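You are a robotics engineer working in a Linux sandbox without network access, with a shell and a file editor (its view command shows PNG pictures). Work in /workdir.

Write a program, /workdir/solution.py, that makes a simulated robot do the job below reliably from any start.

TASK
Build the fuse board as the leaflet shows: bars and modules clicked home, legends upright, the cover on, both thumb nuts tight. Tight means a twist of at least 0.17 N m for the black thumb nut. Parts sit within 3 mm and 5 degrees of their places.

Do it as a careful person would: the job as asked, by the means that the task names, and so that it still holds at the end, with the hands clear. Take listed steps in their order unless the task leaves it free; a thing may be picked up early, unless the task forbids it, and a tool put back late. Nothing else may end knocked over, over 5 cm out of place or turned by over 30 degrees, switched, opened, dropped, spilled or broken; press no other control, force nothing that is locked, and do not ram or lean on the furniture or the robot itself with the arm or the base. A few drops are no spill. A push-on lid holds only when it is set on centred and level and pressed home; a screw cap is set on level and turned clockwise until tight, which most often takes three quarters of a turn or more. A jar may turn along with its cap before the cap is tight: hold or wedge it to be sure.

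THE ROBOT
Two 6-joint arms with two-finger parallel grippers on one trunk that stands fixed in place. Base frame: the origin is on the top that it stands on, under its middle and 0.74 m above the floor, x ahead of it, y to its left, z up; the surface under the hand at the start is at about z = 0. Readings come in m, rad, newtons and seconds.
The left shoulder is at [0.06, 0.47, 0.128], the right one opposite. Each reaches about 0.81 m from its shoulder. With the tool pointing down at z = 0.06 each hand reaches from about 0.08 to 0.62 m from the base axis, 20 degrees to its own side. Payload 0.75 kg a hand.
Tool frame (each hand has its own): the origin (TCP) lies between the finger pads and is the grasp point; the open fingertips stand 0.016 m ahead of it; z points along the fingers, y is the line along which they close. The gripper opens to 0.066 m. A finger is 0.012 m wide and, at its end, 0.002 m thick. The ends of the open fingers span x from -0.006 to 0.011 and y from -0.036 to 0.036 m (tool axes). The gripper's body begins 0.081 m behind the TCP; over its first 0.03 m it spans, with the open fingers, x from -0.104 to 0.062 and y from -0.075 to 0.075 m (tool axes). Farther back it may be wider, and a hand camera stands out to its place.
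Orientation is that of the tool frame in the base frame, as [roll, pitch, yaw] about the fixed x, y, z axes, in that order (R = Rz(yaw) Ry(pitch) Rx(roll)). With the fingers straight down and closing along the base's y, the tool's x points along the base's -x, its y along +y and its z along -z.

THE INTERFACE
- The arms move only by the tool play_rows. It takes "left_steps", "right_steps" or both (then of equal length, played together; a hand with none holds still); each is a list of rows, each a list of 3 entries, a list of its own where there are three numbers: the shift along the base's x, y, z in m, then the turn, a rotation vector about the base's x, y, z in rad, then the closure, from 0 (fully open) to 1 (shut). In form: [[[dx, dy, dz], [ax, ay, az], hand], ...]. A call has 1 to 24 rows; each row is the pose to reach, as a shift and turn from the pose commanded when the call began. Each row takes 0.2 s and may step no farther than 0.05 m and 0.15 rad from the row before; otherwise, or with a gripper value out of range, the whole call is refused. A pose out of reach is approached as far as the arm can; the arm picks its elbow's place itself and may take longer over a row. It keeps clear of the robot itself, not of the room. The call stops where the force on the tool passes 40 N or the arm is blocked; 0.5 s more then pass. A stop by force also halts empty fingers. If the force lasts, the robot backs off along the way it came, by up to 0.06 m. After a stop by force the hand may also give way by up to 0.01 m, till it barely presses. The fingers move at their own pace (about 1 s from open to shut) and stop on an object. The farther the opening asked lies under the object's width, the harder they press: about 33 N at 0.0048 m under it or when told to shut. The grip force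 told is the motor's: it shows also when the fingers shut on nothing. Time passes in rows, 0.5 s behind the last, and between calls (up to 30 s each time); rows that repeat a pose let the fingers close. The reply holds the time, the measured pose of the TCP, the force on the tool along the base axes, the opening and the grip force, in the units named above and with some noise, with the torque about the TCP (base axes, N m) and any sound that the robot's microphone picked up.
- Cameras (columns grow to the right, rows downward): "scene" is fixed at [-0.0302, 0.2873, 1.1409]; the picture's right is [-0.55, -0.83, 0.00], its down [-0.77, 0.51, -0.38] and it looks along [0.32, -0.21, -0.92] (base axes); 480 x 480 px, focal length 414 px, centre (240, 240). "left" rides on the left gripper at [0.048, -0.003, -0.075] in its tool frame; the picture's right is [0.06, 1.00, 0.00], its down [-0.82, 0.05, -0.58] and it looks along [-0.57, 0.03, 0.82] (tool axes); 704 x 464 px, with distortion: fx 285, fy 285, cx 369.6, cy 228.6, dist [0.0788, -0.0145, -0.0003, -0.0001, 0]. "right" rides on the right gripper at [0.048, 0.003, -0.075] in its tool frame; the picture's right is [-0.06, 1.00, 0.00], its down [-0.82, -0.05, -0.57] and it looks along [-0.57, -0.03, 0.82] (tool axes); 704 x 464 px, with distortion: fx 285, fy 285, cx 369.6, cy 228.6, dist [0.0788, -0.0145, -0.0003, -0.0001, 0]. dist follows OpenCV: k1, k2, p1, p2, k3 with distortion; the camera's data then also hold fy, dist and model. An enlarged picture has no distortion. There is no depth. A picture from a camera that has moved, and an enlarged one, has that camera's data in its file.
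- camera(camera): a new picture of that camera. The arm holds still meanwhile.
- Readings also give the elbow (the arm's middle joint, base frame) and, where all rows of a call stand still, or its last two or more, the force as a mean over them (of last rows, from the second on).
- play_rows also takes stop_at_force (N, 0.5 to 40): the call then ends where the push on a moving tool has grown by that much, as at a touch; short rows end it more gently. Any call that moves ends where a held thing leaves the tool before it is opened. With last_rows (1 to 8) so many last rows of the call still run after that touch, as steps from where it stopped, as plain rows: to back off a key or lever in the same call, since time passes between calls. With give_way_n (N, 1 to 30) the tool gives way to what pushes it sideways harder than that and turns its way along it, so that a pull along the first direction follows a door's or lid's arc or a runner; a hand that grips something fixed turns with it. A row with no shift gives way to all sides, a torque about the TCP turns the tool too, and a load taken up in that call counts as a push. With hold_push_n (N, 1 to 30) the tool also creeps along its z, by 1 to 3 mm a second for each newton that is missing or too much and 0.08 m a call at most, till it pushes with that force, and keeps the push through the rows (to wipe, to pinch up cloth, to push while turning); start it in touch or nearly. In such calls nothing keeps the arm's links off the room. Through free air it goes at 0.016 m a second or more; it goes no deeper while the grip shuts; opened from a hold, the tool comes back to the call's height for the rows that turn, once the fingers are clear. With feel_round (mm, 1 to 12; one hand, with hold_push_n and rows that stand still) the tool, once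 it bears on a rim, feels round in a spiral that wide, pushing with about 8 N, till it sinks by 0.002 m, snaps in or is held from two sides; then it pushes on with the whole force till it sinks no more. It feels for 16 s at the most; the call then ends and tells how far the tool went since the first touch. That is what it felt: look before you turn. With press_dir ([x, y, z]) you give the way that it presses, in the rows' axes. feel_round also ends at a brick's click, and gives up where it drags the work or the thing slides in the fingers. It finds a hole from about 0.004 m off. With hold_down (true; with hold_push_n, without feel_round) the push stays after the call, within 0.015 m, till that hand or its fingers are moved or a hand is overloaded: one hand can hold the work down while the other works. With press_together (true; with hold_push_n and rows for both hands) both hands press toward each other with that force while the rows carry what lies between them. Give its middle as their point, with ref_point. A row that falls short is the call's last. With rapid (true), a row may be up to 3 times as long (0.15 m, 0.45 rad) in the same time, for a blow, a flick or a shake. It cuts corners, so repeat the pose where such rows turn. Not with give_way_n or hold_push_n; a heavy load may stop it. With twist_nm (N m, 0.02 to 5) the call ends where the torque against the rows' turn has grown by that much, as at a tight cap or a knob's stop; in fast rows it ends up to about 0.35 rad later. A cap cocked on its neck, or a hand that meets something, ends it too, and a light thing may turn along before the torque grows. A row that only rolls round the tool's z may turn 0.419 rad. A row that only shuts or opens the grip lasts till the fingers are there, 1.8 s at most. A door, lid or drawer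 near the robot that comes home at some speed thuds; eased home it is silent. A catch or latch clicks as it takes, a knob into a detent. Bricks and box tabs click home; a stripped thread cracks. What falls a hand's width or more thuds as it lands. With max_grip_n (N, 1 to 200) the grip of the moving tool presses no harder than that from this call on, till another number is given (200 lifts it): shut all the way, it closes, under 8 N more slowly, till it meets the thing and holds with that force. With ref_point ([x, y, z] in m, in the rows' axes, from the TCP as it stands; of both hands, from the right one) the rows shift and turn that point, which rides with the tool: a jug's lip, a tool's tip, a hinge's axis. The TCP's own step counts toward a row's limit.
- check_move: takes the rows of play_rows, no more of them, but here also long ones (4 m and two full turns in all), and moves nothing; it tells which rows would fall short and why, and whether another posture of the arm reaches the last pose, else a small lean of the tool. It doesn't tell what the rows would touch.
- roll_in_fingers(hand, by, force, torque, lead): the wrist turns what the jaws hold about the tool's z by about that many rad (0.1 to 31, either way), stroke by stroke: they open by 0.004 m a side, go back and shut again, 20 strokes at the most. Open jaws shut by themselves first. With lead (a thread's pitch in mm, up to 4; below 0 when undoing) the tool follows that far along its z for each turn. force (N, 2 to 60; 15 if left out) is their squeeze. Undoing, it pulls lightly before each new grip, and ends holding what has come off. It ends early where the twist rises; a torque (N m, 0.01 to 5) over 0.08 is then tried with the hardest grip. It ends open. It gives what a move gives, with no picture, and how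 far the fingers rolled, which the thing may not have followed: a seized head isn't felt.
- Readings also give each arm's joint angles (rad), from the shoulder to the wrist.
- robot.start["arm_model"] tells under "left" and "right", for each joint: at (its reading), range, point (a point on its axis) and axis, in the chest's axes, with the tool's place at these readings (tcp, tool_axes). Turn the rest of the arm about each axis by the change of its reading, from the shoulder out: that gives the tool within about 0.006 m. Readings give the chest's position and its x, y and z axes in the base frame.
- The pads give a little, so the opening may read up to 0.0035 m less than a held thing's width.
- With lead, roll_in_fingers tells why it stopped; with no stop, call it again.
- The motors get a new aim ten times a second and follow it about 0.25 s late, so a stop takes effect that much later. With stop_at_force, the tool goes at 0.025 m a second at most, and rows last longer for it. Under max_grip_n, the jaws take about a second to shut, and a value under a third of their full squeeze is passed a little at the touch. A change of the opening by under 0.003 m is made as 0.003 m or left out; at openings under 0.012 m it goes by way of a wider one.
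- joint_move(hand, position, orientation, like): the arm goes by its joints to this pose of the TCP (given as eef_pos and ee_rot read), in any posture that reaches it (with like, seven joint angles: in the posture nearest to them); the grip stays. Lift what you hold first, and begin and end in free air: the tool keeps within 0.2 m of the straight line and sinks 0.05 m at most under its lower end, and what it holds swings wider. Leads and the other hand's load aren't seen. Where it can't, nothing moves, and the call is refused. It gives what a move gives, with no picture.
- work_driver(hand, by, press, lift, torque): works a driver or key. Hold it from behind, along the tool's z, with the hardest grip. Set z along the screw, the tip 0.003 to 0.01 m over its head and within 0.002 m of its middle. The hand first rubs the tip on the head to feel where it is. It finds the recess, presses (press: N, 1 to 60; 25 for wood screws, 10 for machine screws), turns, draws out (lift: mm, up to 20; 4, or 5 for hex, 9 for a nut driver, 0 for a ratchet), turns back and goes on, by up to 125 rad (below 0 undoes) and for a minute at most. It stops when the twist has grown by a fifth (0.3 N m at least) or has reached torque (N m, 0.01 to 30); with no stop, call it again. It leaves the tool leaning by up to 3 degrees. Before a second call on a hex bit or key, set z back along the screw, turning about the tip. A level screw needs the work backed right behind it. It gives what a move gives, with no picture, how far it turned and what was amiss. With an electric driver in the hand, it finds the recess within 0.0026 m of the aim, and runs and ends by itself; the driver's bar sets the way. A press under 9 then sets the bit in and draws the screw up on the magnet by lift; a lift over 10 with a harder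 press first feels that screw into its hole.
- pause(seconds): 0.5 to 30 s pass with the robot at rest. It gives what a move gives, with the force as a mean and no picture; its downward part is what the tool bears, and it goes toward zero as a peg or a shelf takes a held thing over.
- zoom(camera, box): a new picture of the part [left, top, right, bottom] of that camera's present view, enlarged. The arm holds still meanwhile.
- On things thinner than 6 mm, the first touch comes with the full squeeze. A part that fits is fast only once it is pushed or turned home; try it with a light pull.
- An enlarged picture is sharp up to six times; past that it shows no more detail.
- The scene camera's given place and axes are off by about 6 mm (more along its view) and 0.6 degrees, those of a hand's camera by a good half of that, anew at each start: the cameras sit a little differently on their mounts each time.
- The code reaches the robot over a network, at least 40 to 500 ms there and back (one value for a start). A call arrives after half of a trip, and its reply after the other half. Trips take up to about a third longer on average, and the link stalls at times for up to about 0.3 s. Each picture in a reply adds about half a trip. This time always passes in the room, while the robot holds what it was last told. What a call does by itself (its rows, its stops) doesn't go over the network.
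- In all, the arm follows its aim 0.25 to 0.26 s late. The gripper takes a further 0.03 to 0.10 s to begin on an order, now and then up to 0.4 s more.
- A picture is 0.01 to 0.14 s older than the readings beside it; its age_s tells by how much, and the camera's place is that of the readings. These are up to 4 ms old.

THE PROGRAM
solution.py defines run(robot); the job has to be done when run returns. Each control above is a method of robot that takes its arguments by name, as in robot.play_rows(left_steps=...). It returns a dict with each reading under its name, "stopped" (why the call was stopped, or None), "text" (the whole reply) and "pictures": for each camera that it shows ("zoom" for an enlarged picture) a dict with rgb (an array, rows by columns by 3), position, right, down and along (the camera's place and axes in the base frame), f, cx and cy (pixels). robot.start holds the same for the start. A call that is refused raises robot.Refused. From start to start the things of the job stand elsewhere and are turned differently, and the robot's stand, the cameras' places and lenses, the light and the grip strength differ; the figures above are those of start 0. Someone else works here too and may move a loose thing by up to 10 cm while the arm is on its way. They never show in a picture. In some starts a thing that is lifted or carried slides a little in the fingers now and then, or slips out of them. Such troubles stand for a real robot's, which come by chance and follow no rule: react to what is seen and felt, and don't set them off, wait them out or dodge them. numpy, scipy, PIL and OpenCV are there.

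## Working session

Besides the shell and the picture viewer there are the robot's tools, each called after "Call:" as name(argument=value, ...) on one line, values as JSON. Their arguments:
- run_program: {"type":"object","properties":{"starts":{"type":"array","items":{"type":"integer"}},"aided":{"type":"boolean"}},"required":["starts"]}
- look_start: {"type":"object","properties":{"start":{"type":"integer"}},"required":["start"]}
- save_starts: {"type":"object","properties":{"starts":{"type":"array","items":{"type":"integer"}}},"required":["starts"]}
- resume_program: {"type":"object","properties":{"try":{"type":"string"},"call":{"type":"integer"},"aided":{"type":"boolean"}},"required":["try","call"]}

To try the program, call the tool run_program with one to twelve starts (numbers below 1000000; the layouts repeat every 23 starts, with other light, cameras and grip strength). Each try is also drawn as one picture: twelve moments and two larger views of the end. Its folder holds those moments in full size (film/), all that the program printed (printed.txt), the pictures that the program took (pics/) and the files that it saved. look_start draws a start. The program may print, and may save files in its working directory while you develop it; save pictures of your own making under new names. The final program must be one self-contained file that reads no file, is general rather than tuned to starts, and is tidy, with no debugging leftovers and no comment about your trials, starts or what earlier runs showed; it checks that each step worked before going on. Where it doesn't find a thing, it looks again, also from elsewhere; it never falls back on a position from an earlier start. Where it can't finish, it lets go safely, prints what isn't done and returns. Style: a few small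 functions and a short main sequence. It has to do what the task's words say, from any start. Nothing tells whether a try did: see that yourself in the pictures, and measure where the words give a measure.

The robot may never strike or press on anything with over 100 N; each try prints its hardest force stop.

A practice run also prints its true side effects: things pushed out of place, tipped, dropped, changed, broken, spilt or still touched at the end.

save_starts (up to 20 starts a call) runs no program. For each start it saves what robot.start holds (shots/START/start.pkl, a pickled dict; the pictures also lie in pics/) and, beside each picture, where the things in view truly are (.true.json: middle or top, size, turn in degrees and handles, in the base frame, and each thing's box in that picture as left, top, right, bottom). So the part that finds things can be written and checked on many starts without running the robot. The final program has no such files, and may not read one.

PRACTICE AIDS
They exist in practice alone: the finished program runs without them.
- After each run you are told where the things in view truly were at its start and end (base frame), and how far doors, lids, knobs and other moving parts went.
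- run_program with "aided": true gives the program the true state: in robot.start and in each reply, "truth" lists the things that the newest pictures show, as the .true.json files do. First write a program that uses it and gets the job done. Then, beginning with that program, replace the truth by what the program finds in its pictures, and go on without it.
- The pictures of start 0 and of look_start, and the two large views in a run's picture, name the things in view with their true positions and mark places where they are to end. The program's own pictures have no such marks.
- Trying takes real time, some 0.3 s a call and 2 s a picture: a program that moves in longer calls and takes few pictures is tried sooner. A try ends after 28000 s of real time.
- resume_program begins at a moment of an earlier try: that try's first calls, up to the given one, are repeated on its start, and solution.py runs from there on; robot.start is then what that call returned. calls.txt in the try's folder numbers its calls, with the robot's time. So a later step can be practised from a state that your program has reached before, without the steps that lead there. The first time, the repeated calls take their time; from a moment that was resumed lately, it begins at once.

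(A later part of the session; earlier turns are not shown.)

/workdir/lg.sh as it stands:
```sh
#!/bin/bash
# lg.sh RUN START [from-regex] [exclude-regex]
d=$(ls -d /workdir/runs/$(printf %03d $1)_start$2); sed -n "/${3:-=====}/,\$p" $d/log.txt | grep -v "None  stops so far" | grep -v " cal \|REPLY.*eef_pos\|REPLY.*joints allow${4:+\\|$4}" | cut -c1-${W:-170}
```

Call:
run_program(starts=[0,2,20,1,3,4,5,6])

```text
start 0: the program ran to its end; ended at 1767 s after 779 calls; force stops 2, the hardest at 40 N; side effects: none; picture: runs/019_start0/film.png
truly, at the start (base frame, m): slide-in grommet middle [0.5, 0.437, 0.021], turned 35.0 degrees; slide-in grommet middle [0.44, 0.441, 0.021], turned -83.0 degrees; slide-in grommet middle [0.532, 0.315, 0.011], turned -137.0 degrees; slide-in grommet middle [0.492, 0.184, 0.021], turned 110.0 degrees; orange busbar middle [0.483, -0.339, 0.021], turned 110.0 degrees; fuse board cover middle [0.297, 0.362, 0.033], turned 78.0 degrees; blue neutral bar middle [0.485, 0.074, 0.016], turned 83.0 degrees; green earth bar middle [0.48, -0.021, 0.021], turned -90.0 degrees; red main switch middle [0.169, -0.129, 0.024], turned -180.0 degrees; white trip switch middle [0.37, -0.155, 0.047], turned -90.0 degrees; black breaker middle [0.37, -0.318, 0.047], turned -90.0 degrees; purple breaker middle [0.245, -0.22, 0.047], turned -90.0 degrees; purple breaker middle [0.37, -0.367, 0.047], turned -90.0 degrees; yellow breaker middle [0.245, -0.318, 0.047], turned -90.0 degrees; blue breaker middle [0.37, -0.269, 0.047], turned -90.0 degrees; blue breaker middle [0.245, -0.367, 0.047], turned -90.0 degrees
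truly, at the end (base frame, m): slide-in grommet middle [0.399, 0.132, 0.026], turned -90.0 degrees; slide-in grommet middle [0.4, 0.011, 0.026], turned 90.0 degrees; slide-in grommet middle [0.4, -0.049, 0.026], turned 90.0 degrees; orange busbar middle [0.264, 0.041, 0.025], turned -90.0 degrees; fuse board cover middle [0.306, 0.042, 0.063], turned -90.0 degrees; blue neutral bar middle [0.367, 0.099, 0.025], turned 90.0 degrees; green earth bar middle [0.367, -0.017, 0.025], turned -90.0 degrees; red main switch middle [0.306, 0.131, 0.058], turned -90.0 degrees; white trip switch middle [0.306, 0.095, 0.058], turned -90.0 degrees; black breaker middle [0.306, 0.068, 0.058], turned -90.0 degrees; purple breaker middle [0.306, 0.05, 0.058], turned -90.0 degrees; purple breaker middle [0.306, 0.032, 0.058], turned -90.0 degrees; yellow breaker middle [0.306, 0.014, 0.058], turned -90.0 degrees; blue breaker middle [0.306, -0.004, 0.058], turned -90.0 degrees; blue breaker middle [0.306, -0.022, 0.058], turned -90.0 degrees; green breaker middle [0.307, -0.04, 0.058], turned -90.0 degrees
++++++++++++++++++++ 3550

start 2: the program ran to its end; ended at 1533 s after 726 calls; force stops 0; side effects: none; picture: runs/019_start2/film.png
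truly, at the start (base frame, m): slide-in grommet middle [0.419, 0.402, 0.021], turned 90.0 degrees; slide-in grommet middle [0.485, 0.427, 0.021], turned 127.0 degrees; slide-in grommet middle [0.433, 0.271, 0.021], turned 92.0 degrees; slide-in grommet middle [0.475, 0.247, 0.021], turned -90.0 degrees; orange busbar middle [0.527, -0.303, 0.02], turned -166.0 degrees; fuse board cover middle [0.305, 0.345, 0.033], turned -90.0 degrees; blue neutral bar middle [0.442, 0.151, 0.016], turned 90.0 degrees; green earth bar middle [0.441, 0.047, 0.016], turned -79.0 degrees; red main switch middle [0.135, -0.184, 0.022], turned -178.0 degrees; white trip switch middle [0.37, -0.155, 0.047], turned -90.0 degrees; black breaker middle [0.37, -0.318, 0.047], turned -90.0 degrees; purple breaker middle [0.245, -0.22, 0.047], turned -90.0 degrees; purple breaker middle [0.37, -0.367, 0.047], turned -90.0 degrees; yellow breaker middle [0.245, -0.318, 0.047], turned -90.0 degrees; blue breaker middle [0.37, -0.269, 0.047], turned -90.0 degrees; blue breaker middle [0.245, -0.367, 0.047], turned -90.0 degrees
truly, at the end (base frame, m): slide-in grommet middle [0.398, 0.072, 0.026], turned 89.0 degrees; slide-in grommet middle [0.398, 0.132, 0.026], turned 90.0 degrees; slide-in grommet middle [0.397, 0.012, 0.026], turned 90.0 degrees; orange busbar middle [0.262, 0.042, 0.025], turned -90.0 degrees; fuse board cover middle [0.304, 0.043, 0.063], turned -90.0 degrees; blue neutral bar middle [0.365, 0.1, 0.025], turned -90.0 degrees; green earth bar middle [0.365, -0.016, 0.025], turned 90.0 degrees; red main switch middle [0.304, 0.131, 0.058], turned -90.0 degrees; white trip switch middle [0.304, 0.095, 0.058], turned -90.0 degrees; black breaker middle [0.304, 0.069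, 0.058], turned -90.0 degrees; purple breaker middle [0.304, 0.051, 0.058], turned -90.0 degrees; purple breaker middle [0.305, 0.033, 0.058], turned -90.0 degrees; yellow breaker middle [0.304, 0.015, 0.058], turned -90.0 degrees; blue breaker middle [0.304, -0.003, 0.058], turned -90.0 degrees; blue breaker middle [0.304, -0.021, 0.058], turned -90.0 degrees; green breaker middle [0.304, -0.039, 0.058], turned -90.0 degrees
++++++++++++++++++++ 2970

start 20: the program ran to its end; ended at 2441 s after 1007 calls; force stops 1, the hardest at 46 N; side effects: none; picture: runs/019_start20/film.png
truly, at the start (base frame, m): slide-in grommet middle [0.534, 0.306, 0.011], turned 41.0 degrees; slide-in grommet middle [0.498, 0.368, 0.021], turned 121.0 degrees; slide-in grommet middle [0.437, 0.382, 0.021], turned 176.0 degrees; slide-in grommet middle [0.432, 0.259, 0.021], turned 99.0 degrees; orange busbar middle [0.504, -0.361, 0.021], turned -102.0 degrees; fuse board cover middle [0.305, 0.345, 0.033], turned -90.0 degrees; blue neutral bar middle [0.48, 0.101, 0.021], turned -90.0 degrees; green earth bar middle [0.439, 0.009, 0.016], turned 74.0 degrees; red main switch middle [0.162, -0.146, 0.023], turned 180.0 degrees; white trip switch middle [0.331, -0.141, 0.027], turned -113.0 degrees; black breaker middle [0.37, -0.318, 0.047], turned -90.0 degrees; purple breaker middle [0.245, -0.22, 0.047], turned -90.0 degrees; purple breaker middle [0.37, -0.367, 0.047], turned -90.0 degrees; yellow breaker middle [0.245, -0.318, 0.047], turned -90.0 degrees; blue breaker middle [0.37, -0.269, 0.047], turned -90.0 degrees; blue breaker middle [0.245, -0.367, 0.047], turned -90.0 degrees
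truly, at the end (base frame, m): slide-in grommet middle [0.417, 0.011, 0.026], turned 0.0 degrees; slide-in grommet middle [0.4, 0.07, 0.026], turned 90.0 degrees; slide-in grommet middle [0.4, 0.13, 0.026], turned 90.0 degrees; fuse board cover middle [0.307, 0.041, 0.063], turned -90.0 degrees; red main switch middle [0.307, 0.129, 0.058], turned -90.0 degrees; white trip switch middle [0.307, 0.093, 0.058], turned -90.0 degrees; black breaker middle [0.307, 0.066, 0.058], turned -90.0 degrees; purple breaker middle [0.307, 0.048, 0.058], turned -90.0 degrees; purple breaker middle [0.307, 0.03, 0.058], turned -90.0 degrees; yellow breaker middle [0.307, 0.012, 0.058], turned -90.0 degrees; blue breaker middle [0.307, -0.006, 0.058], turned -90.0 degrees; blue breaker middle [0.307, -0.024, 0.058], turned -90.0 degrees; green breaker middle [0.307, -0.042, 0.058], turned -90.0 degrees; grey blank module middle [0.306, -0.059, 0.054], turned -90.0 degrees; black thumb nut middle [0.237, 0.152, 0.081], turned -120.0 degrees; black thumb nut middle [0.236, -0.072, 0.081], turned 32.0 degrees
++-+++++++++++++++++ 4208

start 1: the program ran to its end; ended at 1668 s after 762 calls; force stops 0; side effects: none; picture: runs/019_start1/film.png
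truly, at the start (base frame, m): slide-in grommet middle [0.505, 0.297, 0.021], turned 79.0 degrees; slide-in grommet middle [0.452, 0.348, 0.021], turned -139.0 degrees; slide-in grommet middle [0.467, 0.487, 0.021], turned -144.0 degrees; slide-in grommet middle [0.5, 0.169, 0.021], turned 85.0 degrees; orange busbar middle [0.455, -0.295, 0.021], turned -84.0 degrees; fuse board cover middle [0.305, 0.345, 0.033], turned -90.0 degrees; blue neutral bar middle [0.48, 0.101, 0.021], turned -90.0 degrees; green earth bar middle [0.431, 0.095, 0.016], turned -100.0 degrees; red main switch middle [0.153, -0.07, 0.023], turned 151.0 degrees; white trip switch middle [0.376, -0.155, 0.027], turned -108.0 degrees; black breaker middle [0.37, -0.318, 0.047], turned -90.0 degrees; purple breaker middle [0.245, -0.22, 0.047], turned -90.0 degrees; purple breaker middle [0.37, -0.367, 0.047], turned -90.0 degrees; yellow breaker middle [0.245, -0.318, 0.047], turned -90.0 degrees; blue breaker middle [0.37, -0.269, 0.047], turned -90.0 degrees; blue breaker middle [0.245, -0.367, 0.047], turned -90.0 degrees
truly, at the end (base frame, m): slide-in grommet middle [0.398, 0.072, 0.026], turned 90.0 degrees; slide-in grommet middle [0.399, -0.048, 0.026], turned -90.0 degrees; orange busbar middle [0.263, 0.042, 0.025], turned -90.0 degrees; fuse board cover middle [0.305, 0.043, 0.063], turned -90.0 degrees; blue neutral bar middle [0.366, 0.1, 0.025], turned -90.0 degrees; green earth bar middle [0.366, -0.016, 0.025], turned -90.0 degrees; red main switch middle [0.305, 0.132, 0.058], turned -90.0 degrees; white trip switch middle [0.305, 0.096, 0.058], turned -90.0 degrees; black breaker middle [0.305, 0.069, 0.058], turned -90.0 degrees; purple breaker middle [0.305, 0.051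, 0.058], turned -90.0 degrees; purple breaker middle [0.305, 0.033, 0.058], turned -90.0 degrees; yellow breaker middle [0.305, 0.015, 0.058], turned -90.0 degrees; blue breaker middle [0.305, -0.003, 0.058], turned -90.0 degrees; blue breaker middle [0.305, -0.021, 0.058], turned -90.0 degrees; green breaker middle [0.305, -0.039, 0.058], turned -90.0 degrees; grey blank module middle [0.305, -0.057, 0.054], turned -90.0 degrees
++++++++++++++++++++ 3160

start 3: the program ran to its end; ended at 1936 s after 912 calls; force stops 0; side effects: none; picture: runs/019_start3/film.png
truly, at the start (base frame, m): slide-in grommet middle [0.434, 0.456, 0.021], turned -74.0 degrees; slide-in grommet middle [0.509, 0.509, 0.006], turned 27.0 degrees; slide-in grommet middle [0.444, 0.318, 0.021], turned -36.0 degrees; slide-in grommet middle [0.426, 0.257, 0.021], turned -76.0 degrees; orange busbar middle [0.517, -0.344, 0.021], turned -118.0 degrees; fuse board cover middle [0.305, 0.345, 0.033], turned -90.0 degrees; blue neutral bar middle [0.461, 0.123, 0.016], turned 149.0 degrees; green earth bar middle [0.43, -0.02, 0.016], turned 89.0 degrees; red main switch middle [0.151, 0.049, 0.023], turned 180.0 degrees; white trip switch middle [0.349, -0.141, 0.027], turned 113.0 degrees; black breaker middle [0.37, -0.318, 0.047], turned -90.0 degrees; purple breaker middle [0.245, -0.22, 0.047], turned -90.0 degrees; purple breaker middle [0.37, -0.367, 0.047], turned -90.0 degrees; yellow breaker middle [0.245, -0.318, 0.047], turned -90.0 degrees; blue breaker middle [0.37, -0.269, 0.047], turned -90.0 degrees; blue breaker middle [0.245, -0.367, 0.047], turned -90.0 degrees
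truly, at the end (base frame, m): slide-in grommet middle [0.397, 0.132, 0.026], turned -89.0 degrees; slide-in grommet middle [0.399, 0.012, 0.026], turned -89.0 degrees; slide-in grommet middle [0.399, -0.049, 0.026], turned 90.0 degrees; orange busbar middle [0.262, 0.04, 0.025], turned -89.0 degrees; fuse board cover middle [0.305, 0.039, 0.063], turned -89.0 degrees; blue neutral bar middle [0.366, 0.099, 0.025], turned 91.0 degrees; green earth bar middle [0.367, -0.017, 0.025], turned 91.0 degrees; red main switch middle [0.304, 0.131, 0.058], turned -89.0 degrees; white trip switch middle [0.304, 0.095, 0.058], turned -90.0 degrees; black breaker middle [0.305, 0.068, 0.058], turned -89.0 degrees; purple breaker middle [0.305, 0.05, 0.058], turned -89.0 degrees; purple breaker middle [0.306, 0.032, 0.058], turned -89.0 degrees; yellow breaker middle [0.305, 0.014, 0.058], turned -89.0 degrees; blue breaker middle [0.306, -0.004, 0.058], turned -89.0 degrees; blue breaker middle [0.306, -0.022, 0.058], turned -89.0 degrees; green breaker middle [0.306, -0.04, 0.058], turned -89.0 degrees
+-++++++++++++++++++ 3730

start 4: the program ran to its end; ended at 1774 s after 669 calls; force stops 0; side effects: none; picture: runs/019_start4/film.png
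truly, at the start (base frame, m): slide-in grommet middle [0.441, 0.478, 0.021], turned 25.0 degrees; slide-in grommet middle [0.432, 0.306, 0.021], turned 109.0 degrees; slide-in grommet middle [0.511, 0.401, 0.021], turned 23.0 degrees; slide-in grommet middle [0.45, 0.246, 0.021], turned -143.0 degrees; orange busbar middle [0.273, -0.436, 0.013], turned -6.0 degrees; fuse board cover middle [0.305, 0.345, 0.033], turned -90.0 degrees; blue neutral bar middle [0.48, 0.101, 0.021], turned -90.0 degrees; green earth bar middle [0.469, -0.093, 0.016], turned 76.0 degrees; red main switch middle [0.152, -0.135, 0.022], turned 180.0 degrees; white trip switch middle [0.37, -0.155, 0.047], turned -90.0 degrees; black breaker middle [0.37, -0.318, 0.047], turned -90.0 degrees; purple breaker middle [0.245, -0.22, 0.047], turned -90.0 degrees; purple breaker middle [0.37, -0.367, 0.047], turned -90.0 degrees; yellow breaker middle [0.245, -0.318, 0.047], turned -90.0 degrees; blue breaker middle [0.37, -0.269, 0.047], turned -90.0 degrees; blue breaker middle [0.245, -0.367, 0.047], turned -90.0 degrees
truly, at the end (base frame, m): slide-in grommet middle [0.399, 0.13, 0.026], turned -90.0 degrees; fuse board cover middle [0.306, 0.041, 0.063], turned -89.0 degrees; blue neutral bar middle [0.367, 0.098, 0.025], turned -90.0 degrees; green earth bar middle [0.367, -0.018, 0.025], turned 90.0 degrees; red main switch middle [0.306, 0.13, 0.058], turned -90.0 degrees; white trip switch middle [0.306, 0.094, 0.058], turned -90.0 degrees; black breaker middle [0.306, 0.067, 0.058], turned -90.0 degrees; purple breaker middle [0.306, 0.049, 0.058], turned -90.0 degrees; purple breaker middle [0.307, 0.031, 0.058], turned -90.0 degrees; yellow breaker middle [0.307, 0.013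, 0.058], turned -90.0 degrees; blue breaker middle [0.307, -0.005, 0.058], turned -90.0 degrees; blue breaker middle [0.307, -0.023, 0.058], turned -90.0 degrees; green breaker middle [0.307, -0.041, 0.058], turned -90.0 degrees; grey blank module middle [0.307, -0.059, 0.054], turned 90.0 degrees; black thumb nut middle [0.236, 0.151, 0.081], turned 61.0 degrees; black thumb nut middle [0.237, -0.073, 0.081], turned 150.0 degrees
++++++++++++++++++++ 3280

start 5: the program ran to its end; ended at 2404 s after 1174 calls; force stops 3, the hardest at 59 N; side effects: none; picture: runs/019_start5/film.png
truly, at the start (base frame, m): slide-in grommet middle [0.538, 0.311, 0.006], turned 115.0 degrees; slide-in grommet middle [0.507, 0.455, 0.021], turned 15.0 degrees; slide-in grommet middle [0.315, 0.203, 0.021], turned 3.0 degrees; slide-in grommet middle [0.475, 0.247, 0.021], turned -90.0 degrees; orange busbar middle [0.471, -0.286, 0.021], turned 106.0 degrees; fuse board cover middle [0.297, 0.381, 0.033], turned 96.0 degrees; blue neutral bar middle [0.459, 0.085, 0.016], turned -128.0 degrees; green earth bar middle [0.452, -0.047, 0.016], turned -52.0 degrees; red main switch middle [0.146, -0.152, 0.022], turned 175.0 degrees; white trip switch middle [0.37, -0.155, 0.047], turned -90.0 degrees; black breaker middle [0.37, -0.318, 0.047], turned -90.0 degrees; purple breaker middle [0.245, -0.22, 0.047], turned -90.0 degrees; purple breaker middle [0.37, -0.367, 0.047], turned -90.0 degrees; yellow breaker middle [0.245, -0.318, 0.047], turned -90.0 degrees; blue breaker middle [0.37, -0.269, 0.047], turned -90.0 degrees; blue breaker middle [0.245, -0.367, 0.047], turned -90.0 degrees
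truly, at the end (base frame, m): slide-in grommet middle [0.4, -0.052, 0.03], turned -173.0 degrees; slide-in grommet middle [0.399, 0.011, 0.026], turned -90.0 degrees; orange busbar middle [0.263, 0.041, 0.025], turned -89.0 degrees; fuse board cover middle [0.306, 0.04, 0.064], turned -89.0 degrees; blue neutral bar middle [0.366, 0.099, 0.025], turned -90.0 degrees; green earth bar middle [0.367, -0.017, 0.025], turned -89.0 degrees; red main switch middle [0.305, 0.132, 0.058], turned -90.0 degrees; white trip switch middle [0.305, 0.096, 0.058], turned -90.0 degrees; black breaker middle [0.306, 0.068, 0.058], turned -90.0 degrees; purple breaker middle [0.306, 0.05, 0.058], turned -90.0 degrees; purple breaker middle [0.306, 0.032, 0.058], turned -90.0 degrees; yellow breaker middle [0.306, 0.014, 0.058], turned -90.0 degrees; blue breaker middle [0.306, -0.004, 0.059], turned -90.0 degrees; blue breaker middle [0.306, -0.022, 0.058], turned -90.0 degrees; green breaker middle [0.307, -0.04, 0.058], turned -90.0 degrees; grey blank module middle [0.225, -0.429, 0.015], turned -90.0 degrees
++++++++++++++++-++- 4102

start 6: the program ran to its end; ended at 1794 s after 767 calls; force stops 0; side effects: none; picture: runs/019_start6/film.png
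truly, at the start (base frame, m): slide-in grommet middle [0.528, 0.48, 0.018], turned 24.0 degrees; slide-in grommet middle [0.46, 0.472, 0.021], turned 85.0 degrees; slide-in grommet middle [0.508, 0.403, 0.021], turned 116.0 degrees; slide-in grommet middle [0.475, 0.247, 0.021], turned -90.0 degrees; orange busbar middle [0.45, -0.36, 0.021], turned 89.0 degrees; fuse board cover middle [0.275, 0.407, 0.033], turned -119.0 degrees; blue neutral bar middle [0.453, 0.06, 0.016], turned -42.0 degrees; green earth bar middle [0.48, -0.021, 0.021], turned -90.0 degrees; red main switch middle [0.144, 0.039, 0.022], turned 169.0 degrees; white trip switch middle [0.37, -0.155, 0.047], turned -90.0 degrees; black breaker middle [0.37, -0.318, 0.047], turned -90.0 degrees; purple breaker middle [0.245, -0.22, 0.047], turned -90.0 degrees; purple breaker middle [0.37, -0.367, 0.047], turned -90.0 degrees; yellow breaker middle [0.245, -0.318, 0.047], turned -90.0 degrees; blue breaker middle [0.37, -0.269, 0.047], turned -90.0 degrees; blue breaker middle [0.245, -0.367, 0.047], turned -90.0 degrees
truly, at the end (base frame, m): slide-in grommet middle [0.397, 0.071, 0.026], turned -90.0 degrees; orange busbar middle [0.262, 0.042, 0.025], turned -90.0 degrees; fuse board cover middle [0.305, 0.04, 0.063], turned -90.0 degrees; blue neutral bar middle [0.365, 0.099, 0.025], turned -90.0 degrees; green earth bar middle [0.365, -0.017, 0.025], turned -90.0 degrees; red main switch middle [0.305, 0.132, 0.058], turned -90.0 degrees; white trip switch middle [0.305, 0.095, 0.058], turned -90.0 degrees; black breaker middle [0.304, 0.069, 0.058], turned -90.0 degrees; purple breaker middle [0.304, 0.05, 0.058], turned -90.0 degrees; purple breaker middle [0.304, 0.032, 0.058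], turned -90.0 degrees; yellow breaker middle [0.305, 0.014, 0.058], turned -90.0 degrees; blue breaker middle [0.305, -0.003, 0.058], turned -90.0 degrees; blue breaker middle [0.305, -0.022, 0.058], turned -90.0 degrees; green breaker middle [0.304, -0.039, 0.058], turned -90.0 degrees; grey blank module middle [0.305, -0.057, 0.054], turned -90.0 degrees; black thumb nut middle [0.234, 0.154, 0.081], turned 92.0 degrees
++++++++++++++++++++ 3431
```

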